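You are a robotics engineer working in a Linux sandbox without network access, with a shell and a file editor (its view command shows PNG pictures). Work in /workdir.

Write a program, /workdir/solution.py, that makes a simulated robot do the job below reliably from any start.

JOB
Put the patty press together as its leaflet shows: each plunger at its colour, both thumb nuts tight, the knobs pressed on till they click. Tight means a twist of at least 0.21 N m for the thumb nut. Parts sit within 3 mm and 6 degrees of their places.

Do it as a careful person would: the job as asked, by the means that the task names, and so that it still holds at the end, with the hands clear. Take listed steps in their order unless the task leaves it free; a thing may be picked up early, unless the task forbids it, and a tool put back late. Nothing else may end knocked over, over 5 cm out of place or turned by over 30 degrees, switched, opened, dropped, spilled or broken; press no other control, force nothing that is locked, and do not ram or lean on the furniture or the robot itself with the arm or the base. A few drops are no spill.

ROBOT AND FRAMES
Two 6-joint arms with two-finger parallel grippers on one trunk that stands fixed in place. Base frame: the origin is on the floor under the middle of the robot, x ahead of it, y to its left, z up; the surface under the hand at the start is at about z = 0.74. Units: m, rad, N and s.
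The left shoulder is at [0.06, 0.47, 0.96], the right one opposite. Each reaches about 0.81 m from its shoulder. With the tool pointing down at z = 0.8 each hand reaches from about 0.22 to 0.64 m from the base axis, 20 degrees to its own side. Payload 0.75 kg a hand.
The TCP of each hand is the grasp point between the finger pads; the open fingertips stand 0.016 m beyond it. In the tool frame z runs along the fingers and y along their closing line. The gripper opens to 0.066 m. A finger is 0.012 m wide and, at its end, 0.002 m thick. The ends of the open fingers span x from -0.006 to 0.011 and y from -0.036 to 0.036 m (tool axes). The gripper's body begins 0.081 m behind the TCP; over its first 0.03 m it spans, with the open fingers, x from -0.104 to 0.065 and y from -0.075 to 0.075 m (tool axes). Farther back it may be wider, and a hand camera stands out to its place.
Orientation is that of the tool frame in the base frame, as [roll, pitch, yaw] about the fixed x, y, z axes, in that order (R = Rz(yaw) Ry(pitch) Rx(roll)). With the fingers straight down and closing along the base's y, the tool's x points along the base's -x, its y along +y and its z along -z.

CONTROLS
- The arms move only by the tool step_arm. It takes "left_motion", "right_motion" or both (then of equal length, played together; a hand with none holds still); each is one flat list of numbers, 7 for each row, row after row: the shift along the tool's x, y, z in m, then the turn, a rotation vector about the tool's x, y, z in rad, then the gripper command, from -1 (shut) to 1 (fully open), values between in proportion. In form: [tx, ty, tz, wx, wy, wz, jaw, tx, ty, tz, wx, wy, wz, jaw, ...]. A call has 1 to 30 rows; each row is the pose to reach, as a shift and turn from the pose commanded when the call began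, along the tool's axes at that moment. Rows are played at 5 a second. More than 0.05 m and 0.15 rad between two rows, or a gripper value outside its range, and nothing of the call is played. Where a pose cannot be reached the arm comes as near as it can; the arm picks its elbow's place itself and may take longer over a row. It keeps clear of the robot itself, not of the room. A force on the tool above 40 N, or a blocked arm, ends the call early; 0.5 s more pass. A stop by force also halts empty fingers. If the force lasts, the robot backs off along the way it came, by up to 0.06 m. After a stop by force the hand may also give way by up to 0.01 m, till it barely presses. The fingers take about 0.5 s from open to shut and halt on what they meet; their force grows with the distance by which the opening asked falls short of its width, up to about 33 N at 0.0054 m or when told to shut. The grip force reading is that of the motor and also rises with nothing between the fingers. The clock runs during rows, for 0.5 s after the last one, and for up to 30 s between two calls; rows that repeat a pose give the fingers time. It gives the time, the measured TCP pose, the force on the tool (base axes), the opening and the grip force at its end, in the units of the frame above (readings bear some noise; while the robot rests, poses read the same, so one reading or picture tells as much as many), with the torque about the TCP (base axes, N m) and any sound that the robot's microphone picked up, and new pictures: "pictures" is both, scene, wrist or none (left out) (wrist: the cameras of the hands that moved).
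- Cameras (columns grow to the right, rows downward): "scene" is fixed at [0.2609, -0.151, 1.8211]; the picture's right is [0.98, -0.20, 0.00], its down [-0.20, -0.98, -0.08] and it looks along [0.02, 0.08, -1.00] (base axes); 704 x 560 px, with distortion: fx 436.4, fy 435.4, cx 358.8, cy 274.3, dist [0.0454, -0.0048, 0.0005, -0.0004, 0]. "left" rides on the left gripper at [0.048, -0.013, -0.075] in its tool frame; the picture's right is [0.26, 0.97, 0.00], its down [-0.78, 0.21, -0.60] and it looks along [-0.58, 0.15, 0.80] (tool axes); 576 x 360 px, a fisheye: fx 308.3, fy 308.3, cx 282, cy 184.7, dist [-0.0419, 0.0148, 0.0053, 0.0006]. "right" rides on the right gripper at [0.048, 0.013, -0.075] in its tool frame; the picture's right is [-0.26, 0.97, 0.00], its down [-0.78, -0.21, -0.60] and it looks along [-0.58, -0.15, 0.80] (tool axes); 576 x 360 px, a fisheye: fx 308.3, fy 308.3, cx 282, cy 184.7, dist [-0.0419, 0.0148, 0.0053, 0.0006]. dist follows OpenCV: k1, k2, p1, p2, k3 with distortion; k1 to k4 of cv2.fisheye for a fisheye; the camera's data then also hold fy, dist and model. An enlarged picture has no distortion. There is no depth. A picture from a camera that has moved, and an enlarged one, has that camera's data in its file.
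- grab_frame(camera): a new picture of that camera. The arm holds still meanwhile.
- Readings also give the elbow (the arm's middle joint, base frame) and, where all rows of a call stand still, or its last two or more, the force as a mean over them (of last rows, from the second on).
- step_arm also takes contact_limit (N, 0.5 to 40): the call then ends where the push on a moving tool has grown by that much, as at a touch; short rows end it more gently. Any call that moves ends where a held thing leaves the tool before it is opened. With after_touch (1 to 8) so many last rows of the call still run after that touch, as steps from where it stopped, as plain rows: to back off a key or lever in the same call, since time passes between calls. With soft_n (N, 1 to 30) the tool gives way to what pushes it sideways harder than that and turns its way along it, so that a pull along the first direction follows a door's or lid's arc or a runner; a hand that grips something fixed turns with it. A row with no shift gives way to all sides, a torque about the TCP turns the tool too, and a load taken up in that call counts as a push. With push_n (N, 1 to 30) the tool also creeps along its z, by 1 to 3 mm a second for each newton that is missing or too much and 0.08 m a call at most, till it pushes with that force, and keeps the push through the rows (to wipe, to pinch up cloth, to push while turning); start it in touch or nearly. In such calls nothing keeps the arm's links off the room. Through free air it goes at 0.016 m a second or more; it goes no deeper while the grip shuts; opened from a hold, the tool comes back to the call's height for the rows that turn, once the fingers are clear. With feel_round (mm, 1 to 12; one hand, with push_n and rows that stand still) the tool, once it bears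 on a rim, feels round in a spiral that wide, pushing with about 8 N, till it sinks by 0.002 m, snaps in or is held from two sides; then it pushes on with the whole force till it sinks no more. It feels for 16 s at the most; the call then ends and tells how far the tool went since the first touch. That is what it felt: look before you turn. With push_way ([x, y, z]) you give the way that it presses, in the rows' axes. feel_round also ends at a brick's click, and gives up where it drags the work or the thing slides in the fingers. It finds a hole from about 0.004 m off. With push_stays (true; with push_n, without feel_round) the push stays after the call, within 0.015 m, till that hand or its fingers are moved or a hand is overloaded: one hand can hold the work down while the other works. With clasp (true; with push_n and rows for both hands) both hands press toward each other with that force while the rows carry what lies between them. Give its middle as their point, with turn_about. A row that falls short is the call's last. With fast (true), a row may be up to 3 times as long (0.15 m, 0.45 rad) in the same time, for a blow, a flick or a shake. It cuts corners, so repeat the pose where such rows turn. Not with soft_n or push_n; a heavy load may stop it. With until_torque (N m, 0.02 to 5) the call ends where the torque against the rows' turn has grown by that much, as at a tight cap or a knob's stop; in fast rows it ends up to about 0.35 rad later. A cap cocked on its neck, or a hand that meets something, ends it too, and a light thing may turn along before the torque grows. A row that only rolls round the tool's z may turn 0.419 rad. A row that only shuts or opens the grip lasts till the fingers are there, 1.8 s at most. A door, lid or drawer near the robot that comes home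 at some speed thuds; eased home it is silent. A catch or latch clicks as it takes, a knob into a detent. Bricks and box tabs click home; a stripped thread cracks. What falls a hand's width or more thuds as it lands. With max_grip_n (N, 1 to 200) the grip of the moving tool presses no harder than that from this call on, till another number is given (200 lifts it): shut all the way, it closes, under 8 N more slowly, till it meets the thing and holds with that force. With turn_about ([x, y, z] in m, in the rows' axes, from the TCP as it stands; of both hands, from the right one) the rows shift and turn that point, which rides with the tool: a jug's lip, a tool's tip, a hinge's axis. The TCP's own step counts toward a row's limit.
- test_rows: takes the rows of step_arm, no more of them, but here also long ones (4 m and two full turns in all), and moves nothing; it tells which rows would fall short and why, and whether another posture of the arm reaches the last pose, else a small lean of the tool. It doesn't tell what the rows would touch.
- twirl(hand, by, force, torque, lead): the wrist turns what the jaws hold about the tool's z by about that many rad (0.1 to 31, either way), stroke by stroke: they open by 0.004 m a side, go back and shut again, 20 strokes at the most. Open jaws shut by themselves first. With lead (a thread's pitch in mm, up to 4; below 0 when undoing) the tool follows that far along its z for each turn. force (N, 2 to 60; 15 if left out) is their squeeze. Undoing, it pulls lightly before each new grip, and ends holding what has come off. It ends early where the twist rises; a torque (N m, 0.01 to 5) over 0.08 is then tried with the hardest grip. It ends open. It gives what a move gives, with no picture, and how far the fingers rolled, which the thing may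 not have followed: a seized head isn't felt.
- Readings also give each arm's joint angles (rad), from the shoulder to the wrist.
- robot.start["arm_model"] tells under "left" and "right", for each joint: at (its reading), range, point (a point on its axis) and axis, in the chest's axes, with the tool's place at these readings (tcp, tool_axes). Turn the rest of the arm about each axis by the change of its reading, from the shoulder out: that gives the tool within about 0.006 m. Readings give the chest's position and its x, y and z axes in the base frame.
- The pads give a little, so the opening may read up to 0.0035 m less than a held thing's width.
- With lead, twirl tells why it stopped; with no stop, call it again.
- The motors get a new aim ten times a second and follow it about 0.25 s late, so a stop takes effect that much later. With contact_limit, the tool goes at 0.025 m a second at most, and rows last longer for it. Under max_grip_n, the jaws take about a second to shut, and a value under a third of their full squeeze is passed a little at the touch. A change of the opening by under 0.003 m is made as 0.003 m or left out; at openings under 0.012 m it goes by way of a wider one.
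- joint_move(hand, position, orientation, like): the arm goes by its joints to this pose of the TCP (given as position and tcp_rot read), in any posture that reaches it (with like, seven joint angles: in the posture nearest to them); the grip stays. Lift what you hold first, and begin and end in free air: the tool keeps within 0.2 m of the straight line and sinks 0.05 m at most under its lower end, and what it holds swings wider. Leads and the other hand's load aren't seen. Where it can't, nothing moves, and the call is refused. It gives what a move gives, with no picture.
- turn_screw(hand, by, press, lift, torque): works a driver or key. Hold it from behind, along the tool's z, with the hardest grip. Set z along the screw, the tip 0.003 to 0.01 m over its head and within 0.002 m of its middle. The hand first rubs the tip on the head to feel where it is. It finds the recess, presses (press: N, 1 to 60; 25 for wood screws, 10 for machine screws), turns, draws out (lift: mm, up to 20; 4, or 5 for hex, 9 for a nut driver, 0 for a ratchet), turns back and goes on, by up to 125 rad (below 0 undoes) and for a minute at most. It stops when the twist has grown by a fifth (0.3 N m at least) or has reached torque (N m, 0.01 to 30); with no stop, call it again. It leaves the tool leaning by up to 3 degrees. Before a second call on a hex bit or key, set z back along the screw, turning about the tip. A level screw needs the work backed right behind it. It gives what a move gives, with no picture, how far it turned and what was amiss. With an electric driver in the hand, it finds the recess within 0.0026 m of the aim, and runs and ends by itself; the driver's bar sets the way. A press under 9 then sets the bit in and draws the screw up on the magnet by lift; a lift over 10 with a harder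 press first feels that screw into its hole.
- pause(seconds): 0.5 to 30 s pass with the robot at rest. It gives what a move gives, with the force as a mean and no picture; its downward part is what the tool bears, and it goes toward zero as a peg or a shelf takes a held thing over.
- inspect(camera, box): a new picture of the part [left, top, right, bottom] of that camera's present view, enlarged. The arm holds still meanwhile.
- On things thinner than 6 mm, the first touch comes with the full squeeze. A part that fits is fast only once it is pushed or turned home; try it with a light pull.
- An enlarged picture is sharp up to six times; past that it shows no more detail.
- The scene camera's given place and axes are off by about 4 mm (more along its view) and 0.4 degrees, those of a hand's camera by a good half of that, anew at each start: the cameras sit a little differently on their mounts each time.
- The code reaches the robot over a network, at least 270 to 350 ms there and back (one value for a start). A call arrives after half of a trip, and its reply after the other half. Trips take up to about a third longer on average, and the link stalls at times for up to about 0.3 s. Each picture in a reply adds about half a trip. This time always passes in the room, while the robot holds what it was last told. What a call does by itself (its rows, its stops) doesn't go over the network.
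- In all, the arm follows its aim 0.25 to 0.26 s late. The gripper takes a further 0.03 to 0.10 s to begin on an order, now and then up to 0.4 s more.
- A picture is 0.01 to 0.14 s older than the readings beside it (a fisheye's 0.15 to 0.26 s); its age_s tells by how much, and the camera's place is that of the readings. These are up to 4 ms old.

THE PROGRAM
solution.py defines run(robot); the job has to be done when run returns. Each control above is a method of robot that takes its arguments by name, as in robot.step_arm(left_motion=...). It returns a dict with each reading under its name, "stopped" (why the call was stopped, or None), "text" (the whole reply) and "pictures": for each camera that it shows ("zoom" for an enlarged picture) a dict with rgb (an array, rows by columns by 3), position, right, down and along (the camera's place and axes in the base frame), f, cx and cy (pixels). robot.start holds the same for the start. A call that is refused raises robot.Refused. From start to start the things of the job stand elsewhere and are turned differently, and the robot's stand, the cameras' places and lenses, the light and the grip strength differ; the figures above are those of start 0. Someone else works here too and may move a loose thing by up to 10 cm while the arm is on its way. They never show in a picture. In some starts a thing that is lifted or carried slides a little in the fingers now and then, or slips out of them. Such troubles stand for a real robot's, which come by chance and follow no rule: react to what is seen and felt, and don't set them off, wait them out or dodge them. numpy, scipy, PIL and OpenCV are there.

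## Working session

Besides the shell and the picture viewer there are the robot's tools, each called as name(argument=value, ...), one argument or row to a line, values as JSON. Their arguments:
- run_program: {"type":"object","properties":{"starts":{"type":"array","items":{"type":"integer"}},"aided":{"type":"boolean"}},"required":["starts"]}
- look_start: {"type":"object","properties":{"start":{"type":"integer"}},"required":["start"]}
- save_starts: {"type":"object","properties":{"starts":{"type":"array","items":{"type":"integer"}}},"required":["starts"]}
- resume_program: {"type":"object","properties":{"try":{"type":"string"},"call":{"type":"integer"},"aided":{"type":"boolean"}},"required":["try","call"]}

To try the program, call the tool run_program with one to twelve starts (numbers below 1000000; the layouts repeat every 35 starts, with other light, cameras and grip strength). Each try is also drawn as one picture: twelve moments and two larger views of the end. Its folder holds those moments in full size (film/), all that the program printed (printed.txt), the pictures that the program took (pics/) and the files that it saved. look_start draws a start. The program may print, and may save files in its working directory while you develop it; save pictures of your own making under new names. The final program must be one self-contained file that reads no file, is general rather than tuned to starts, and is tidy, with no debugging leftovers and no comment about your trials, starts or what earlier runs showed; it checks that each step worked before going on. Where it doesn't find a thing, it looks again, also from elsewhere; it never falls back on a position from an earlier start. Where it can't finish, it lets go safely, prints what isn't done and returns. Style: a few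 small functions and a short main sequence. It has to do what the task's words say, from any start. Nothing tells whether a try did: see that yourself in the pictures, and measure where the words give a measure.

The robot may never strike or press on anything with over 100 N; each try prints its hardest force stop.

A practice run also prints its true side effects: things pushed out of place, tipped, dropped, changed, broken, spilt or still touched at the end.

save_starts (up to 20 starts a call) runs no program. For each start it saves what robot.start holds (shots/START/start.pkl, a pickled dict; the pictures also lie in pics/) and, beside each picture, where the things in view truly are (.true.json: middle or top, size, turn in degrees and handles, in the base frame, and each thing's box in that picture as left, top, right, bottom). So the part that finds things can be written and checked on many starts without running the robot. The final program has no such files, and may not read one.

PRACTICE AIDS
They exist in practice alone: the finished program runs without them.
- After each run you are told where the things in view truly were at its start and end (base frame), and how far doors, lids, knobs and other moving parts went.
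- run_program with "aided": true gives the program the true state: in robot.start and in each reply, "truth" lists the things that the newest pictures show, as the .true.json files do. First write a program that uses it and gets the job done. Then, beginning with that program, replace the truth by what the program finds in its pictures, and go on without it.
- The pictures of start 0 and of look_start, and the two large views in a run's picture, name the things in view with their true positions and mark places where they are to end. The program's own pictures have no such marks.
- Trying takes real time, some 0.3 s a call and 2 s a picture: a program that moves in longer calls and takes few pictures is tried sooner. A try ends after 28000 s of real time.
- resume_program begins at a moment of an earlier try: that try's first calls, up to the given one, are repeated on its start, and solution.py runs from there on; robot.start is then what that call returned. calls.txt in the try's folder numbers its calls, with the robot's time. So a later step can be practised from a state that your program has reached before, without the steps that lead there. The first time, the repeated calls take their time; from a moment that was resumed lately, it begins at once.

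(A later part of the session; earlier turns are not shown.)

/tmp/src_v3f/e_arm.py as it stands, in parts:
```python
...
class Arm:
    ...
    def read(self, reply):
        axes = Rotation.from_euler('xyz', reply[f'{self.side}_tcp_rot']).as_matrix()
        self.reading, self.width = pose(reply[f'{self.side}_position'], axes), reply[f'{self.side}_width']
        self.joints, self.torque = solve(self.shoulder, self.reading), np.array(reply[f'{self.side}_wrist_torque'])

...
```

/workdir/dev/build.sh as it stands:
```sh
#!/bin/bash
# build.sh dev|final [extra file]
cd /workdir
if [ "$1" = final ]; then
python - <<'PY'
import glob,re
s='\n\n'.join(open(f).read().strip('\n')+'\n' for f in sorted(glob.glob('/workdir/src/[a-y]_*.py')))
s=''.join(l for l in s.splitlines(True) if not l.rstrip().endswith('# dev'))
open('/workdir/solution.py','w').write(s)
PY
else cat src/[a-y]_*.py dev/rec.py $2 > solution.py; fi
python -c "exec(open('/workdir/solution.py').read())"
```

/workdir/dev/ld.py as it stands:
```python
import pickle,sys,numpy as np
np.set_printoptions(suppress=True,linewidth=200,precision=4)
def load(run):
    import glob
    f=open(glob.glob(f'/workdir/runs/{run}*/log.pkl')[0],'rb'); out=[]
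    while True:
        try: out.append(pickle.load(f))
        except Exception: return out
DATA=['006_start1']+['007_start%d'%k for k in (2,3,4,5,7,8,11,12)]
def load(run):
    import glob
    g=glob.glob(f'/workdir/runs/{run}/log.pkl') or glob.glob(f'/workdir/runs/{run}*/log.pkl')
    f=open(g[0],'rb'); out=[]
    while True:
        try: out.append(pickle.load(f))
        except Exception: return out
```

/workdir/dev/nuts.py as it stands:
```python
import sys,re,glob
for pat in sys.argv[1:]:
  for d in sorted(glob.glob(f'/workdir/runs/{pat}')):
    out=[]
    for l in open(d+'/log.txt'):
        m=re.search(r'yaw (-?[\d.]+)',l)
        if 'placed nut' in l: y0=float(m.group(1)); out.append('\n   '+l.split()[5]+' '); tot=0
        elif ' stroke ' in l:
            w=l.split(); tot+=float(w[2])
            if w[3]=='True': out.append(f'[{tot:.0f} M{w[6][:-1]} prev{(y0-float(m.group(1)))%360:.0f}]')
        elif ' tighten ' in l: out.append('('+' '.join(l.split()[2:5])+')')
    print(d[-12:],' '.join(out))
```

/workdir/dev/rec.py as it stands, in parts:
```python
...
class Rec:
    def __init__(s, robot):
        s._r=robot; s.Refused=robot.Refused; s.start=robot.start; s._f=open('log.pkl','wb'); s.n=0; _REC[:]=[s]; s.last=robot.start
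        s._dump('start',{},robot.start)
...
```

run_program(
  starts=[20,21,22,23,24],
)

```text
start 20: the program crashed; ended at 127 s after 46 calls; force stops 0; side effects: none; picture: runs/034_start20/film.png
truly, at the start (base frame, m): ejector disc middle [0.272, 0.433, 0.747], turned 73.0 degrees; mould ring middle [0.388, 0.323, 0.761], turned -97.0 degrees; red plunger middle [0.306, -0.053, 0.792], turned 107.0 degrees; ejector disc middle [0.601, 0.164, 0.747], turned 146.0 degrees; mould ring middle [0.562, 0.256, 0.761], turned 3.0 degrees; yellow plunger middle [0.336, -0.158, 0.792], turned 72.0 degrees; ejector disc middle [0.483, 0.262, 0.747], turned -32.0 degrees; mould ring middle [0.483, 0.373, 0.761], turned 40.0 degrees; green plunger middle [0.472, -0.143, 0.792], turned 105.0 degrees; bridge bar middle [0.38, 0.085, 0.746], turned -93.0 degrees; spacer tube middle [0.647, -0.038, 0.767], turned -120.0 degrees; spacer tube middle [0.569, 0.02, 0.767], turned -65.0 degrees; red plunger knob middle [0.301, -0.231, 0.753], turned -166.0 degrees; yellow plunger knob middle [0.397, -0.242, 0.753], turned -116.0 degrees; green plunger knob middle [0.577, -0.097, 0.753], turned 156.0 degrees; thumb nut middle [0.287, 0.13, 0.747], turned -30.0 degrees
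truly, at the end (base frame, m): mould ring middle [0.388, 0.323, 0.761], turned -97.0 degrees; red plunger middle [0.306, -0.053, 0.792], turned 107.0 degrees; ejector disc middle [0.47, 0.009, 0.761], turned 127.0 degrees; mould ring middle [0.562, 0.256, 0.761], turned 3.0 degrees; yellow plunger middle [0.336, -0.158, 0.792], turned 72.0 degrees; ejector disc middle [0.483, 0.262, 0.747], turned -32.0 degrees; mould ring middle [0.483, 0.373, 0.761], turned 40.0 degrees; green plunger middle [0.472, -0.143, 0.792], turned 105.0 degrees; bridge bar middle [0.38, 0.085, 0.746], turned -93.0 degrees; spacer tube middle [0.647, -0.038, 0.767], turned -120.0 degrees; spacer tube middle [0.569, 0.02, 0.767], turned -65.0 degrees; red plunger knob middle [0.301, -0.231, 0.753], turned -166.0 degrees; yellow plunger knob middle [0.397, -0.242, 0.753], turned -116.0 degrees; green plunger knob middle [0.577, -0.097, 0.753], turned 156.0 degrees; thumb nut middle [0.287, 0.13, 0.747], turned -30.0 degrees; thumb nut middle [0.316, 0.022, 0.747], turned -178.0 degrees
Traceback (most recent call last):
  File "solution.py", line 1705, in run
    fit_all(bench, steps[0])
    ~~~~~~~^^^^^^^^^^^^^^^^^
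  File "solution.py", line 1691, in fit_all
    if not all(go_on(bench, kind) for _ in range(16)):
           ~~~^^^^^^^^^^^^^^^^^^^^^^^^^^^^^^^^^^^^^^^
  File "solution.py", line 1691, in <genexpr>
    if not all(go_on(bench, kind) for _ in range(16)):
               ~~~~~^^^^^^^^^^^^^
  File "solution.py", line 1677, in go_on
    carry_out(bench, leg)
    ~~~~~~~~~^^^^^^^^^^^^
  File "solution.py", line 1598, in carry_out
    log('placed', str(part), gap(goal, reached)[:3] * 1e3, quality, truth_of(part.kind, goal))  # dev
                                                                    ~~~~~~~~^^^^^^^^^^^^^^^^^
  File "solution.py", line 1764, in truth_of
    T=[t for t in getattr(_REC[0],'truth',[]) if (kind in t['name'] and ('knob' in t['name'])==(kind=='knob'))]
                  ~~~~~~~^^^^^^^^^^^^^^^^^^^^
TypeError: 'function' object is not iterable

start 21: the program crashed; ended at 119 s after 41 calls; force stops 0; side effects: none; picture: runs/034_start21/film.png
truly, at the start (base frame, m): ejector disc middle [0.352, 0.281, 0.747], turned 94.0 degrees; mould ring middle [0.51, 0.301, 0.761], turned -111.0 degrees; red plunger middle [0.526, -0.175, 0.792], turned 176.0 degrees; ejector disc middle [0.338, 0.136, 0.747], turned -85.0 degrees; mould ring middle [0.332, 0.37, 0.761], turned -105.0 degrees; yellow plunger middle [0.431, -0.17, 0.792], turned 125.0 degrees; ejector disc middle [0.703, 0.239, 0.747], turned -84.0 degrees; mould ring middle [0.431, 0.213, 0.761], turned -85.0 degrees; green plunger middle [0.621, -0.101, 0.792], turned -53.0 degrees; bridge bar middle [0.422, 0.028, 0.746], turned -93.0 degrees; spacer tube middle [0.709, -0.148, 0.767], turned 7.0 degrees; spacer tube middle [0.685, -0.218, 0.767], turned -134.0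 degrees; red plunger knob middle [0.394, -0.253, 0.753], turned 14.0 degrees; yellow plunger knob middle [0.598, -0.246, 0.753], turned -129.0 degrees; green plunger knob middle [0.741, -0.277, 0.753], turned 130.0 degrees; thumb nut middle [0.355, -0.008, 0.747], turned -123.0 degrees
truly, at the end (base frame, m): ejector disc middle [0.352, 0.281, 0.747], turned 94.0 degrees; mould ring middle [0.51, 0.301, 0.761], turned -111.0 degrees; red plunger middle [0.526, -0.175, 0.792], turned 176.0 degrees; ejector disc middle [0.338, 0.136, 0.747], turned -85.0 degrees; mould ring middle [0.332, 0.37, 0.761], turned -105.0 degrees; yellow plunger middle [0.431, -0.17, 0.792], turned 125.0 degrees; ejector disc middle [0.52, -0.041, 0.761], turned -112.0 degrees; mould ring middle [0.431, 0.213, 0.761], turned -85.0 degrees; green plunger middle [0.621, -0.101, 0.792], turned -53.0 degrees; bridge bar middle [0.422, 0.028, 0.746], turned -93.0 degrees; spacer tube middle [0.709, -0.148, 0.767], turned 7.0 degrees; spacer tube middle [0.685, -0.218, 0.767], turned -134.0 degrees; red plunger knob middle [0.394, -0.253, 0.753], turned 14.0 degrees; yellow plunger knob middle [0.598, -0.246, 0.753], turned -129.0 degrees; green plunger knob middle [0.741, -0.277, 0.753], turned 130.0 degrees; thumb nut middle [0.355, -0.008, 0.747], turned -123.0 degrees
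Traceback (most recent call last):
  File "solution.py", line 1705, in run
    fit_all(bench, steps[0])
    ~~~~~~~^^^^^^^^^^^^^^^^^
  File "solution.py", line 1691, in fit_all
    if not all(go_on(bench, kind) for _ in range(16)):
           ~~~^^^^^^^^^^^^^^^^^^^^^^^^^^^^^^^^^^^^^^^
  File "solution.py", line 1691, in <genexpr>
    if not all(go_on(bench, kind) for _ in range(16)):
               ~~~~~^^^^^^^^^^^^^
  File "solution.py", line 1677, in go_on
    carry_out(bench, leg)
    ~~~~~~~~~^^^^^^^^^^^^
  File "solution.py", line 1598, in carry_out
    log('placed', str(part), gap(goal, reached)[:3] * 1e3, quality, truth_of(part.kind, goal))  # dev
                                                                    ~~~~~~~~^^^^^^^^^^^^^^^^^
  File "solution.py", line 1764, in truth_of
    T=[t for t in getattr(_REC[0],'truth',[]) if (kind in t['name'] and ('knob' in t['name'])==(kind=='knob'))]
                  ~~~~~~~^^^^^^^^^^^^^^^^^^^^
TypeError: 'function' object is not iterable

start 22: the program crashed; ended at 125 s after 41 calls; force stops 0; side effects: none; picture: runs/034_start22/film.png
truly, at the start (base frame, m): ejector disc middle [0.459, 0.361, 0.747], turned -92.0 degrees; mould ring middle [0.336, 0.266, 0.761], turned 31.0 degrees; red plunger middle [0.497, -0.189, 0.792], turned -43.0 degrees; ejector disc middle [0.682, 0.362, 0.747], turned -105.0 degrees; mould ring middle [0.332, 0.404, 0.761], turned -19.0 degrees; yellow plunger middle [0.286, -0.177, 0.792], turned 175.0 degrees; ejector disc middle [0.593, 0.13, 0.747], turned 102.0 degrees; mould ring middle [0.523, 0.273, 0.761], turned 118.0 degrees; green plunger middle [0.61, 0.037, 0.792], turned -44.0 degrees; bridge bar middle [0.365, 0.075, 0.746], turned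 -90.0 degrees; spacer tube middle [0.591, -0.123, 0.767], turned 127.0 degrees; spacer tube middle [0.311, 0.03, 0.767], turned 19.0 degrees; red plunger knob middle [0.358, -0.239, 0.753], turned -86.0 degrees; yellow plunger knob middle [0.383, -0.169, 0.753], turned -108.0 degrees; green plunger knob middle [0.576, -0.259, 0.753], turned 85.0 degrees; thumb nut middle [0.312, 0.141, 0.747], turned 88.0 degrees
truly, at the end (base frame, m): ejector disc middle [0.459, 0.361, 0.747], turned -92.0 degrees; mould ring middle [0.336, 0.266, 0.761], turned 31.0 degrees; red plunger middle [0.497, -0.189, 0.792], turned -43.0 degrees; ejector disc middle [0.47, 0.009, 0.761], turned -144.0 degrees; mould ring middle [0.332, 0.404, 0.761], turned -19.0 degrees; yellow plunger middle [0.286, -0.177, 0.792], turned 175.0 degrees; ejector disc middle [0.593, 0.13, 0.747], turned 102.0 degrees; mould ring middle [0.523, 0.273, 0.761], turned 118.0 degrees; green plunger middle [0.61, 0.037, 0.792], turned -44.0 degrees; bridge bar middle [0.365, 0.075, 0.746], turned -90.0 degrees; spacer tube middle [0.591, -0.123, 0.767], turned 127.0 degrees; spacer tube middle [0.311, 0.03, 0.767], turned 19.0 degrees; red plunger knob middle [0.358, -0.239, 0.753], turned -86.0 degrees; yellow plunger knob middle [0.383, -0.169, 0.753], turned -108.0 degrees; green plunger knob middle [0.576, -0.259, 0.753], turned 85.0 degrees; thumb nut middle [0.312, 0.141, 0.747], turned 88.0 degrees
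Traceback (most recent call last):
  File "solution.py", line 1705, in run
    fit_all(bench, steps[0])
    ~~~~~~~^^^^^^^^^^^^^^^^^
  File "solution.py", line 1691, in fit_all
    if not all(go_on(bench, kind) for _ in range(16)):
           ~~~^^^^^^^^^^^^^^^^^^^^^^^^^^^^^^^^^^^^^^^
  File "solution.py", line 1691, in <genexpr>
    if not all(go_on(bench, kind) for _ in range(16)):
               ~~~~~^^^^^^^^^^^^^
  File "solution.py", line 1677, in go_on
    carry_out(bench, leg)
    ~~~~~~~~~^^^^^^^^^^^^
  File "solution.py", line 1598, in carry_out
    log('placed', str(part), gap(goal, reached)[:3] * 1e3, quality, truth_of(part.kind, goal))  # dev
                                                                    ~~~~~~~~^^^^^^^^^^^^^^^^^
  File "solution.py", line 1764, in truth_of
    T=[t for t in getattr(_REC[0],'truth',[]) if (kind in t['name'] and ('knob' in t['name'])==(kind=='knob'))]
                  ~~~~~~~^^^^^^^^^^^^^^^^^^^^
TypeError: 'function' object is not iterable

start 23: the program crashed; ended at 118 s after 43 calls; force stops 0; side effects: none; picture: runs/034_start23/film.png
truly, at the start (base frame, m): ejector disc middle [0.367, 0.329, 0.747], turned 55.0 degrees; mould ring middle [0.295, 0.188, 0.761], turned -49.0 degrees; red plunger middle [0.413, -0.265, 0.792], turned 104.0 degrees; ejector disc middle [0.603, 0.357, 0.747], turned -135.0 degrees; mould ring middle [0.416, 0.229, 0.761], turned 39.0 degrees; yellow plunger middle [0.331, -0.255, 0.792], turned -151.0 degrees; ejector disc middle [0.606, -0.057, 0.747], turned -120.0 degrees; mould ring middle [0.574, 0.11, 0.761], turned 40.0 degrees; green plunger middle [0.564, -0.257, 0.792], turned 120.0 degrees; bridge bar middle [0.376, -0.05, 0.746], turned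 -95.0 degrees; spacer tube middle [0.661, 0.064, 0.767], turned 86.0 degrees; spacer tube middle [0.586, 0.189, 0.767], turned 2.0 degrees; red plunger knob middle [0.319, -0.346, 0.753], turned -91.0 degrees; yellow plunger knob middle [0.483, -0.29, 0.753], turned -19.0 degrees; green plunger knob middle [0.638, -0.355, 0.753], turned -118.0 degrees; thumb nut middle [0.316, 0.029, 0.747], turned 77.0 degrees
truly, at the end (base frame, m): ejector disc middle [0.367, 0.329, 0.747], turned 55.0 degrees; mould ring middle [0.295, 0.188, 0.761], turned -49.0 degrees; red plunger middle [0.413, -0.265, 0.792], turned 104.0 degrees; ejector disc middle [0.603, 0.357, 0.747], turned -135.0 degrees; mould ring middle [0.416, 0.229, 0.761], turned 39.0 degrees; yellow plunger middle [0.331, -0.255, 0.792], turned -151.0 degrees; ejector disc middle [0.471, -0.091, 0.761], turned 175.0 degrees; mould ring middle [0.574, 0.11, 0.761], turned 40.0 degrees; green plunger middle [0.564, -0.257, 0.792], turned 120.0 degrees; bridge bar middle [0.376, -0.05, 0.746], turned -95.0 degrees; spacer tube middle [0.661, 0.064, 0.767], turned 86.0 degrees; spacer tube middle [0.586, 0.189, 0.767], turned 2.0 degrees; red plunger knob middle [0.319, -0.346, 0.753], turned -91.0 degrees; yellow plunger knob middle [0.483, -0.29, 0.753], turned -19.0 degrees; green plunger knob middle [0.638, -0.355, 0.753], turned -118.0 degrees; thumb nut middle [0.316, 0.029, 0.747], turned 77.0 degrees
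Traceback (most recent call last):
  File "solution.py", line 1705, in run
    fit_all(bench, steps[0])
    ~~~~~~~^^^^^^^^^^^^^^^^^
  File "solution.py", line 1691, in fit_all
    if not all(go_on(bench, kind) for _ in range(16)):
           ~~~^^^^^^^^^^^^^^^^^^^^^^^^^^^^^^^^^^^^^^^
  File "solution.py", line 1691, in <genexpr>
    if not all(go_on(bench, kind) for _ in range(16)):
               ~~~~~^^^^^^^^^^^^^
  File "solution.py", line 1677, in go_on
    carry_out(bench, leg)
    ~~~~~~~~~^^^^^^^^^^^^
  File "solution.py", line 1598, in carry_out
    log('placed', str(part), gap(goal, reached)[:3] * 1e3, quality, truth_of(part.kind, goal))  # dev
                                                                    ~~~~~~~~^^^^^^^^^^^^^^^^^
  File "solution.py", line 1764, in truth_of
    T=[t for t in getattr(_REC[0],'truth',[]) if (kind in t['name'] and ('knob' in t['name'])==(kind=='knob'))]
                  ~~~~~~~^^^^^^^^^^^^^^^^^^^^
TypeError: 'function' object is not iterable

start 24: the program crashed; ended at 125 s after 38 calls; force stops 0; side effects: none; picture: runs/034_start24/film.png
truly, at the start (base frame, m): ejector disc middle [0.293, 0.295, 0.747], turned 32.0 degrees; mould ring middle [0.324, 0.202, 0.761], turned -91.0 degrees; red plunger middle [0.407, -0.218, 0.792], turned -76.0 degrees; ejector disc middle [0.62, 0.286, 0.747], turned 82.0 degrees; mould ring middle [0.597, 0.045, 0.761], turned 31.0 degrees; yellow plunger middle [0.265, -0.281, 0.792], turned -43.0 degrees; ejector disc middle [0.604, 0.171, 0.747], turned -123.0 degrees; mould ring middle [0.47, 0.301, 0.761], turned -102.0 degrees; green plunger middle [0.595, -0.108, 0.792], turned 105.0 degrees; bridge bar middle [0.383, -0.001, 0.746], turned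 -88.0 degrees; spacer tube middle [0.394, 0.178, 0.767], turned -4.0 degrees; spacer tube middle [0.316, 0.102, 0.767], turned 23.0 degrees; red plunger knob middle [0.481, -0.302, 0.753], turned -2.0 degrees; yellow plunger knob middle [0.393, -0.305, 0.753], turned -14.0 degrees; green plunger knob middle [0.541, -0.301, 0.753], turned -128.0 degrees; thumb nut middle [0.31, -0.014, 0.747], turned -93.0 degrees
truly, at the end (base frame, m): ejector disc middle [0.293, 0.295, 0.747], turned 32.0 degrees; mould ring middle [0.324, 0.202, 0.761], turned -91.0 degrees; red plunger middle [0.407, -0.218, 0.792], turned -76.0 degrees; ejector disc middle [0.289, -0.079, 0.747], turned 34.0 degrees; mould ring middle [0.597, 0.045, 0.761], turned 31.0 degrees; yellow plunger middle [0.265, -0.281, 0.792], turned -43.0 degrees; ejector disc middle [0.604, 0.171, 0.747], turned -123.0 degrees; mould ring middle [0.47, 0.301, 0.761], turned -102.0 degrees; green plunger middle [0.595, -0.108, 0.792], turned 105.0 degrees; bridge bar middle [0.383, -0.001, 0.746], turned -88.0 degrees; spacer tube middle [0.394, 0.178, 0.767], turned -4.0 degrees; spacer tube middle [0.316, 0.102, 0.767], turned 23.0 degrees; red plunger knob middle [0.481, -0.302, 0.753], turned -2.0 degrees; yellow plunger knob middle [0.393, -0.305, 0.753], turned -14.0 degrees; green plunger knob middle [0.541, -0.301, 0.753], turned -128.0 degrees; thumb nut middle [0.31, -0.014, 0.747], turned -93.0 degrees
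Traceback (most recent call last):
  File "solution.py", line 1705, in run
    fit_all(bench, steps[0])
    ~~~~~~~^^^^^^^^^^^^^^^^^
  File "solution.py", line 1691, in fit_all
    if not all(go_on(bench, kind) for _ in range(16)):
           ~~~^^^^^^^^^^^^^^^^^^^^^^^^^^^^^^^^^^^^^^^
  File "solution.py", line 1691, in <genexpr>
    if not all(go_on(bench, kind) for _ in range(16)):
               ~~~~~^^^^^^^^^^^^^
  File "solution.py", line 1677, in go_on
    carry_out(bench, leg)
    ~~~~~~~~~^^^^^^^^^^^^
  File "solution.py", line 1598, in carry_out
    log('placed', str(part), gap(goal, reached)[:3] * 1e3, quality, truth_of(part.kind, goal))  # dev
                                                                    ~~~~~~~~^^^^^^^^^^^^^^^^^
  File "solution.py", line 1764, in truth_of
    T=[t for t in getattr(_REC[0],'truth',[]) if (kind in t['name'] and ('knob' in t['name'])==(kind=='knob'))]
                  ~~~~~~~^^^^^^^^^^^^^^^^^^^^
TypeError: 'function' object is not iterable
```

```bash
cd /workdir; python - <<'E'
s=open('dev/rec.py').read()
s=s.replace("_REC[:]=[s]; s.last=robot.start","_REC[:]=[s]; s.last=robot.start; s.truth=[]")
open('dev/rec.py','w').write(s)
E
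dev/build.sh dev
```

```text
(no output)
```

run_program(
  starts=[20,21,22,23,24],
  aided=true,
)

```text
start 20: the program ran to its end; ended at 2456 s after 917 calls; force stops 0; side effects: none; picture: runs/035_start20/film.png
truly, at the start (base frame, m): ejector disc middle [0.272, 0.433, 0.747], turned 73.0 degrees; mould ring middle [0.388, 0.323, 0.761], turned -97.0 degrees; red plunger middle [0.306, -0.053, 0.792], turned 107.0 degrees; ejector disc middle [0.601, 0.164, 0.747], turned 146.0 degrees; mould ring middle [0.562, 0.256, 0.761], turned 3.0 degrees; yellow plunger middle [0.336, -0.158, 0.792], turned 72.0 degrees; ejector disc middle [0.483, 0.262, 0.747], turned -32.0 degrees; mould ring middle [0.483, 0.373, 0.761], turned 40.0 degrees; green plunger middle [0.472, -0.143, 0.792], turned 105.0 degrees; bridge bar middle [0.38, 0.085, 0.746], turned -93.0 degrees; spacer tube middle [0.647, -0.038, 0.767], turned -120.0 degrees; spacer tube middle [0.569, 0.02, 0.767], turned -65.0 degrees; red plunger knob middle [0.301, -0.231, 0.753], turned -166.0 degrees; yellow plunger knob middle [0.397, -0.242, 0.753], turned -116.0 degrees; green plunger knob middle [0.577, -0.097, 0.753], turned 156.0 degrees; thumb nut middle [0.287, 0.13, 0.747], turned -30.0 degrees
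truly, at the end (base frame, m): mould ring middle [0.47, 0.009, 0.775], turned -121.0 degrees; red plunger middle [0.471, 0.141, 0.821], turned 126.0 degrees; mould ring middle [0.47, 0.075, 0.775], turned -17.0 degrees; yellow plunger middle [0.47, 0.075, 0.821], turned 81.0 degrees; mould ring middle [0.47, 0.141, 0.775], turned 16.0 degrees; green plunger middle [0.469, 0.01, 0.821], turned 114.0 degrees; bridge bar middle [0.47, 0.076, 0.815], turned -90.0 degrees; spacer tube middle [0.47, -0.042, 0.781], turned -80.0 degrees; spacer tube middle [0.471, 0.193, 0.781], turned -57.0 degrees; red plunger knob middle [0.471, 0.141, 0.876], turned -134.0 degrees; yellow plunger knob middle [0.47, 0.075, 0.876], turned -77.0 degrees; green plunger knob middle [0.469, 0.01, 0.876], turned 170.0 degrees; thumb nut middle [0.47, 0.193, 0.828], turned -25.0 degrees; thumb nut middle [0.47, -0.043, 0.828], turned 167.0 degrees; ketchup sample middle [0.355, 0.585, 0.76], turned -90.0 degrees; burger sauce sample middle [0.355, 0.503, 0.76], turned -90.0 degrees
The patty press is put together.

start 21: the program ran to its end; ended at 2551 s after 955 calls; force stops 0; side effects: none; picture: runs/035_start21/film.png
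truly, at the start (base frame, m): ejector disc middle [0.352, 0.281, 0.747], turned 94.0 degrees; mould ring middle [0.51, 0.301, 0.761], turned -111.0 degrees; red plunger middle [0.526, -0.175, 0.792], turned 176.0 degrees; ejector disc middle [0.338, 0.136, 0.747], turned -85.0 degrees; mould ring middle [0.332, 0.37, 0.761], turned -105.0 degrees; yellow plunger middle [0.431, -0.17, 0.792], turned 125.0 degrees; ejector disc middle [0.703, 0.239, 0.747], turned -84.0 degrees; mould ring middle [0.431, 0.213, 0.761], turned -85.0 degrees; green plunger middle [0.621, -0.101, 0.792], turned -53.0 degrees; bridge bar middle [0.422, 0.028, 0.746], turned -93.0 degrees; spacer tube middle [0.709, -0.148, 0.767], turned 7.0 degrees; spacer tube middle [0.685, -0.218, 0.767], turned -134.0 degrees; red plunger knob middle [0.394, -0.253, 0.753], turned 14.0 degrees; yellow plunger knob middle [0.598, -0.246, 0.753], turned -129.0 degrees; green plunger knob middle [0.741, -0.277, 0.753], turned 130.0 degrees; thumb nut middle [0.355, -0.008, 0.747], turned -123.0 degrees
truly, at the end (base frame, m): mould ring middle [0.52, 0.091, 0.775], turned -131.0 degrees; red plunger middle [0.52, 0.09, 0.821], turned -137.0 degrees; mould ring middle [0.52, 0.024, 0.775], turned 148.0 degrees; yellow plunger middle [0.521, 0.024, 0.821], turned 147.0 degrees; mould ring middle [0.52, -0.041, 0.775], turned -125.0 degrees; green plunger middle [0.52, -0.04, 0.821], turned -35.0 degrees; bridge bar middle [0.52, 0.025, 0.815], turned -90.0 degrees; spacer tube middle [0.52, 0.143, 0.781], turned 59.0 degrees; spacer tube middle [0.519, -0.094, 0.781], turned -108.0 degrees; red plunger knob middle [0.52, 0.09, 0.876], turned 69.0 degrees; yellow plunger knob middle [0.521, 0.024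, 0.876], turned -104.0 degrees; green plunger knob middle [0.52, -0.04, 0.876], turned 157.0 degrees; thumb nut middle [0.52, 0.142, 0.828], turned -114.0 degrees; thumb nut middle [0.518, -0.094, 0.828], turned 75.0 degrees; ketchup sample middle [0.405, 0.535, 0.76], turned -90.0 degrees; burger sauce sample middle [0.405, 0.453, 0.76], turned -90.0 degrees
Looking again: the red knob is not where it was.
The patty press is put together.

start 22: the program ran to its end; ended at 2274 s after 882 calls; force stops 0; side effects: none; picture: runs/035_start22/film.png
truly, at the start (base frame, m): ejector disc middle [0.459, 0.361, 0.747], turned -92.0 degrees; mould ring middle [0.336, 0.266, 0.761], turned 31.0 degrees; red plunger middle [0.497, -0.189, 0.792], turned -43.0 degrees; ejector disc middle [0.682, 0.362, 0.747], turned -105.0 degrees; mould ring middle [0.332, 0.404, 0.761], turned -19.0 degrees; yellow plunger middle [0.286, -0.177, 0.792], turned 175.0 degrees; ejector disc middle [0.593, 0.13, 0.747], turned 102.0 degrees; mould ring middle [0.523, 0.273, 0.761], turned 118.0 degrees; green plunger middle [0.61, 0.037, 0.792], turned -44.0 degrees; bridge bar middle [0.365, 0.075, 0.746], turned -90.0 degrees; spacer tube middle [0.591, -0.123, 0.767], turned 127.0 degrees; spacer tube middle [0.311, 0.03, 0.767], turned 19.0 degrees; red plunger knob middle [0.358, -0.239, 0.753], turned -86.0 degrees; yellow plunger knob middle [0.383, -0.169, 0.753], turned -108.0 degrees; green plunger knob middle [0.576, -0.259, 0.753], turned 85.0 degrees; thumb nut middle [0.312, 0.141, 0.747], turned 88.0 degrees
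truly, at the end (base frame, m): mould ring middle [0.471, 0.074, 0.775], turned 22.0 degrees; red plunger middle [0.47, 0.14, 0.821], turned 15.0 degrees; mould ring middle [0.471, 0.008, 0.775], turned -144.0 degrees; yellow plunger middle [0.47, 0.074, 0.821], turned -158.0 degrees; mould ring middle [0.471, 0.14, 0.775], turned 105.0 degrees; green plunger middle [0.471, 0.007, 0.821], turned -54.0 degrees; bridge bar middle [0.471, 0.074, 0.815], turned -90.0 degrees; spacer tube middle [0.47, -0.044, 0.781], turned 140.0 degrees; spacer tube middle [0.47, 0.193, 0.781], turned 45.0 degrees; red plunger knob middle [0.47, 0.14, 0.876], turned -48.0 degrees; yellow plunger knob middle [0.47, 0.074, 0.876], turned -64.0 degrees; green plunger knob middle [0.471, 0.007, 0.876], turned 112.0 degrees; thumb nut middle [0.47, 0.193, 0.828], turned 89.0 degrees; thumb nut middle [0.47, -0.043, 0.828], turned -82.0 degrees; ketchup sample middle [0.355, 0.585, 0.76], turned -90.0 degrees; burger sauce sample middle [0.355, 0.503, 0.76], turned -90.0 degrees
The patty press is put together.

start 23: the program ran to its end; ended at 2564 s after 952 calls; force stops 0; side effects: none; picture: runs/035_start23/film.png
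truly, at the start (base frame, m): ejector disc middle [0.367, 0.329, 0.747], turned 55.0 degrees; mould ring middle [0.295, 0.188, 0.761], turned -49.0 degrees; red plunger middle [0.413, -0.265, 0.792], turned 104.0 degrees; ejector disc middle [0.603, 0.357, 0.747], turned -135.0 degrees; mould ring middle [0.416, 0.229, 0.761], turned 39.0 degrees; yellow plunger middle [0.331, -0.255, 0.792], turned -151.0 degrees; ejector disc middle [0.606, -0.057, 0.747], turned -120.0 degrees; mould ring middle [0.574, 0.11, 0.761], turned 40.0 degrees; green plunger middle [0.564, -0.257, 0.792], turned 120.0 degrees; bridge bar middle [0.376, -0.05, 0.746], turned -95.0 degrees; spacer tube middle [0.661, 0.064, 0.767], turned 86.0 degrees; spacer tube middle [0.586, 0.189, 0.767], turned 2.0 degrees; red plunger knob middle [0.319, -0.346, 0.753], turned -91.0 degrees; yellow plunger knob middle [0.483, -0.29, 0.753], turned -19.0 degrees; green plunger knob middle [0.638, -0.355, 0.753], turned -118.0 degrees; thumb nut middle [0.316, 0.029, 0.747], turned 77.0 degrees
truly, at the end (base frame, m): mould ring middle [0.469, -0.091, 0.775], turned -83.0 degrees; red plunger middle [0.471, 0.04, 0.821], turned 95.0 degrees; mould ring middle [0.471, 0.041, 0.775], turned 27.0 degrees; yellow plunger middle [0.469, -0.026, 0.821], turned -132.0 degrees; mould ring middle [0.469, -0.026, 0.775], turned 35.0 degrees; green plunger middle [0.47, -0.09, 0.821], turned 140.0 degrees; bridge bar middle [0.47, -0.025, 0.815], turned -90.0 degrees; spacer tube middle [0.469, -0.144, 0.781], turned 5.0 degrees; spacer tube middle [0.47, 0.093, 0.781], turned -17.0 degrees; red plunger knob middle [0.471, 0.04, 0.876], turned -123.0 degrees; yellow plunger knob middle [0.469, -0.026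, 0.876], turned 6.0 degrees; green plunger knob middle [0.47, -0.09, 0.876], turned -87.0 degrees; thumb nut middle [0.47, 0.092, 0.828], turned 72.0 degrees; thumb nut middle [0.469, -0.144, 0.828], turned 125.0 degrees; ketchup sample middle [0.355, 0.485, 0.76], turned -90.0 degrees; white plug middle [0.451, -0.594, 0.747], turned -90.0 degrees
Looking again: stopped in row 9 (right hand): the held thing left the tool; the commanded pose is now the measured one.
Looking again: the nut is not where it was.
The patty press is put together.

start 24: the program ran to its end; ended at 2321 s after 872 calls; force stops 0; side effects: none; picture: runs/035_start24/film.png
truly, at the start (base frame, m): ejector disc middle [0.293, 0.295, 0.747], turned 32.0 degrees; mould ring middle [0.324, 0.202, 0.761], turned -91.0 degrees; red plunger middle [0.407, -0.218, 0.792], turned -76.0 degrees; ejector disc middle [0.62, 0.286, 0.747], turned 82.0 degrees; mould ring middle [0.597, 0.045, 0.761], turned 31.0 degrees; yellow plunger middle [0.265, -0.281, 0.792], turned -43.0 degrees; ejector disc middle [0.604, 0.171, 0.747], turned -123.0 degrees; mould ring middle [0.47, 0.301, 0.761], turned -102.0 degrees; green plunger middle [0.595, -0.108, 0.792], turned 105.0 degrees; bridge bar middle [0.383, -0.001, 0.746], turned -88.0 degrees; spacer tube middle [0.394, 0.178, 0.767], turned -4.0 degrees; spacer tube middle [0.316, 0.102, 0.767], turned 23.0 degrees; red plunger knob middle [0.481, -0.302, 0.753], turned -2.0 degrees; yellow plunger knob middle [0.393, -0.305, 0.753], turned -14.0 degrees; green plunger knob middle [0.541, -0.301, 0.753], turned -128.0 degrees; thumb nut middle [0.31, -0.014, 0.747], turned -93.0 degrees
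truly, at the end (base frame, m): mould ring middle [0.471, 0.04, 0.775], turned -106.0 degrees; red plunger middle [0.471, 0.039, 0.821], turned -61.0 degrees; mould ring middle [0.47, -0.091, 0.775], turned 14.0 degrees; yellow plunger middle [0.469, -0.026, 0.821], turned -120.0 degrees; mould ring middle [0.47, -0.026, 0.775], turned -129.0 degrees; green plunger middle [0.47, -0.091, 0.821], turned 112.0 degrees; bridge bar middle [0.47, -0.026, 0.815], turned -91.0 degrees; spacer tube middle [0.47, 0.092, 0.781], turned -5.0 degrees; spacer tube middle [0.468, -0.144, 0.781], turned 4.0 degrees; red plunger knob middle [0.471, 0.039, 0.876], turned 58.0 degrees; yellow plunger knob middle [0.469, -0.026, 0.876], turned 15.0 degrees; green plunger knob middle [0.47, -0.091, 0.876], turned -105.0 degrees; thumb nut middle [0.47, 0.092, 0.828], turned -89.0 degrees; thumb nut middle [0.468, -0.144, 0.828], turned 16.0 degrees; ketchup sample middle [0.355, 0.485, 0.76], turned -90.0 degrees; white plug middle [0.451, -0.594, 0.747], turned -90.0 degrees
The patty press is put together.
```

```bash
cd /workdir/dev; python sm.py '035_*'; python nuts.py '035_*'; python moved.py '035_*'
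```

```text
035_start20 di di di ri ri[q0.0@111] ri pl pl pl sp sp ba(2@292) nu T2185:-0.36 T1:-0.24 nu T2180:-0.43 T18:-0.26 kn* kn* kn P24 kn[q0.0@831] P24 kn(3@864)[q0.0@864] P20 {'snap'} []
035_start21 di(2@19) di di(2@61) ri ri ri pl* pl pl* pl pl sp* sp sp ba nu T2176:-0.35 T18:-0.46 nu T2159:-0.07 T4:-0.26 kn P28 
   !839 the red knob is not where it was
    kn* kn P20 kn P28 {'snap'} []
035_start22 di(2@19) di(2@40) di(2@60) ri ri[q0.0@108] ri[q0.0@126] pl* pl pl pl sp sp ba nu T2161:-0.31 T2:-0.41 nu T2169:-0.43 T24:-0.38 kn* kn* kn P28 kn P16 kn[q0.0@846] P20 {'snap'} []
035_start23 di di di ri* ri ri ri[q0.0@160] pl(2@190) pl pl sp* sp sp 
   !378 stopped in row 9 (right hand): the held thing left the tool; the commanded pose is now the measured one
    ba(2@404) 
   !452 the nut is not where it was
    nu T2181:-0.24 T2:-0.17 nu T2168:-0.29 T8:-0.38 kn P24 kn[q0.0@872] P24 kn P24 {'snap'} []
035_start24 di* di di di ri ri ri pl pl pl sp sp ba nu T2166:-0.40 T15:-0.15 nu T2246:-0.26 T1:-0.17 kn P28 kn P24 kn[q0.0@834] P28 {'snap'} []
/035_start20 
   7.69]  (right 24.12 90.00) [2185 M-0.36 prev11] (right 24.27 90.00) [2186 M-0.24 prev11] 
   6.12]  (left 19.98 130.00) [2180 M-0.43 prev4] (left 20.00 130.00) [2199 M-0.26 prev10]
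/035_start21 
   7.09]  (right 28.10 90.00) [2176 M-0.35 prev24] (right 24.21 90.00) [2194 M-0.46 prev28] 
   6.52]  (left 8.02 90.00) [2159 M-0.07 prev7] (left 8.01 100.00) [2163 M-0.26 prev12]
/035_start22 
   8.48]  (right 28.02 100.00) [2161 M-0.31 prev7] (right 28.06 100.00) [2163 M-0.41 prev8] 
   6.74]  (left 24.09 130.00) [2169 M-0.43 prev9] (left 24.13 130.00) [2193 M-0.38 prev17]
/035_start23 
   8.44]  (left 12.02 110.00) [2181 M-0.24 prev12] (left 12.00 110.00) [2183 M-0.17 prev13] 
   6.92]  (right 16.07 120.00) [2168 M-0.29 prev9] (right 16.07 120.00) [2177 M-0.38 prev10]
/035_start24 
   7.16]  (left 12.09 90.00) [2166 M-0.40 prev9] (left 12.20 90.00) [2181 M-0.15 prev14] 
   7.29]  (right 16.00 120.00) [2246 M-0.26 prev68] (right 15.90 120.00) [2247 M-0.17 prev71]
035_start20 []
035_start21 [(851, 'knob', 'red', 81, 'red knob 2.36 ', ['e red knob is not where it was'])]
035_start22 []
035_start23 [(465, 'nut', 'brass', 61, 'nut 3.11 ', ['ED the nut is not where it was'])]
035_start24 []
```

View /workdir/runs/035_start23/film.png

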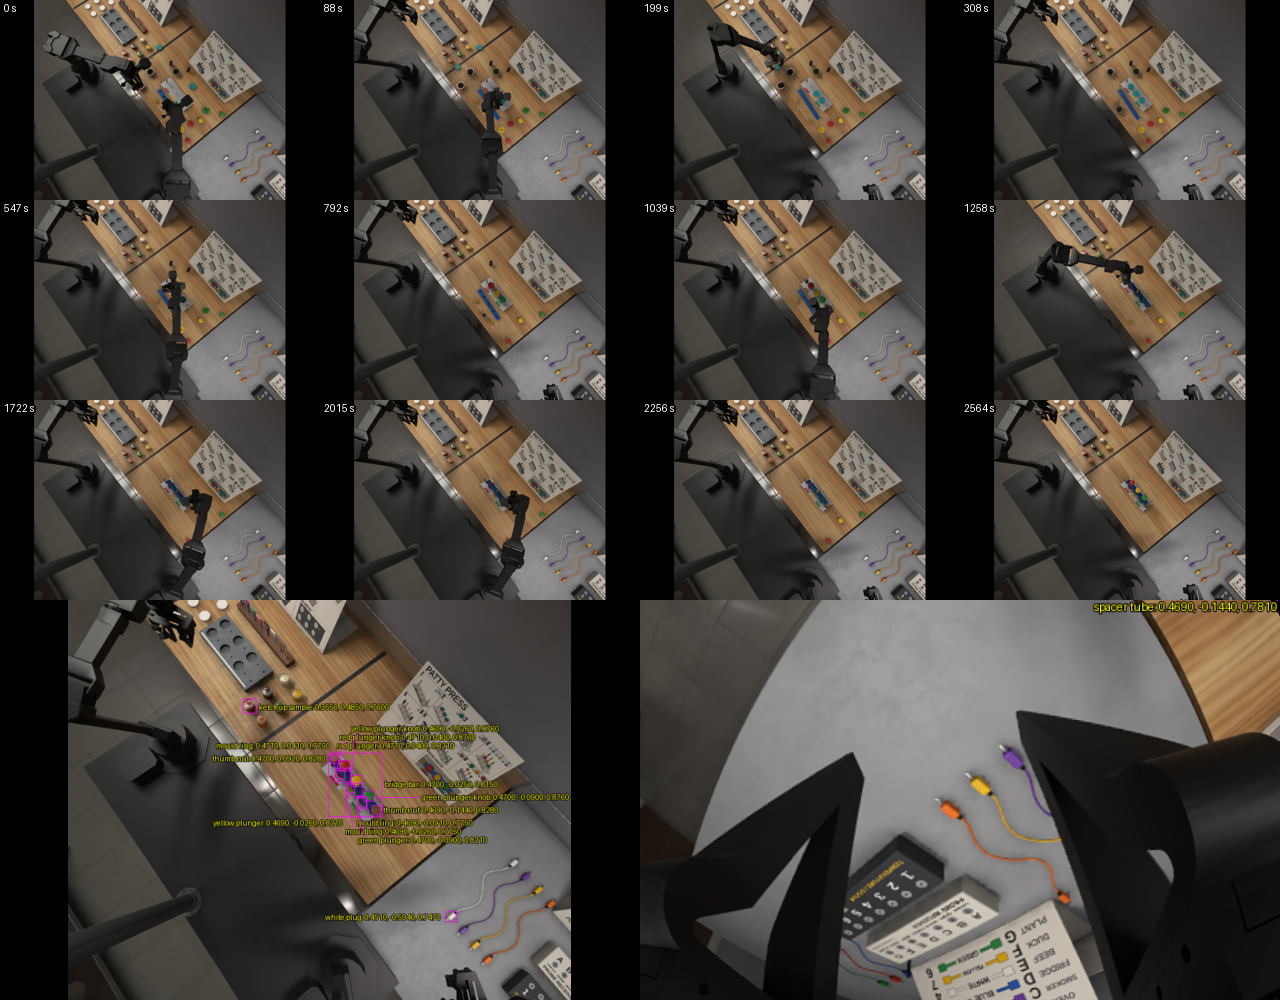

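```bash
cd /workdir; dev/build.sh final; python - <<'E'
import ast,builtins,symtable
s=open('/workdir/solution.py').read(); g={}; exec(s,g)
bad=set()
def walk(t):
    for y in t.get_symbols():
        if y.is_global() and y.is_referenced() and y.get_name() not in g and not hasattr(builtins,y.get_name()): bad.add((t.get_name(),y.get_name()))
    for c in t.get_children(): walk(c)
walk(symtable.symtable(s,'s','exec')); print('undefined:',bad)
E
grep -n -i "dev\b\|debug\|truth\|open(\|log(\|note(\|start [0-9]\|trial" solution.py; grep -n "print(" solution.py; tail -42 solution.py; md5sum solution.py
```

```text
undefined: {('top', 'sizes'), ('top', 'tone'), ('top', 'shapes'), ('top', 'corners'), ('top', 'y'), ('top', 'kind'), ('top', 'radius')}
250:    warm, cool = np.log(red / green), np.log(blue / green)
279:    warm, cool = np.log(pixels[:, 0] / pixels[:, 1]), np.log(pixels[:, 2] / pixels[:, 1])
1099:        def trial(drop, reaches):
1109:            _, fit, frame = max((trial(*way) for way in product(drops, REACHES)), key=lambda entry: entry[0])
1476:                trials = [part.resting(tilt, yaw, spot) for yaw in HEADINGS[::3 if tilt < 180 else 36]]
1477:                stances = [Stances(arm, part, trial.frame, cloud) for trial in trials if clearance([trial], cloud) > 10 * MM]
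1676:            print(f'Looking again: {trouble}.')
1692:    print(f'Not done: {"; ".join(bench.undone)}.' if bench.undone else 'The patty press is put together.')

def go_on(bench, kind):
    """Does the next thing in a step of the leaflet; tells whether there was one."""
    fasten = {'nut': tighten, 'knob': press_on}.get(kind)
    slack = [part for part in bench.parts if fasten and part.kind == kind and part.fitted and not part.fast]
    if slack:
        fasten(bench, slack[0])
    elif leg := next_leg(bench, kind):
        carry_out(bench, leg)
        if not leg.seated:
            bench.survey()
    return bool(slack or leg)


def fit_all(bench, kind):
    """Does one step of the leaflet, and starts it afresh from what is then seen whenever something goes amiss."""
    for attempt in range(7):
        try:
            if attempt:
                bench.clear_hands()
            bench.survey()
            bench.find_feet()
            if not all(go_on(bench, kind) for _ in range(16)):
                return
        except (Missed, ValueError) as trouble:
            print(f'Looking again: {trouble}.')
    raise Failed(f'not every {kind} could be fitted')


def run(robot):
    bench, steps = Bench(robot), list(SEATS)
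    try:
        while steps:
            fit_all(bench, steps[0])
            steps.pop(0)
    except Failed as trouble:
        bench.undone += [str(trouble), *(f'no {kind} is on' for kind in steps[1:])]
        with suppress(Missed):
            bench.clear_hands()
    with suppress(Missed):
        bench.park()
    print(f'Not done: {"; ".join(bench.undone)}.' if bench.undone else 'The patty press is put together.')
3251640af88e96273650cfc25bd26695  solution.py
```

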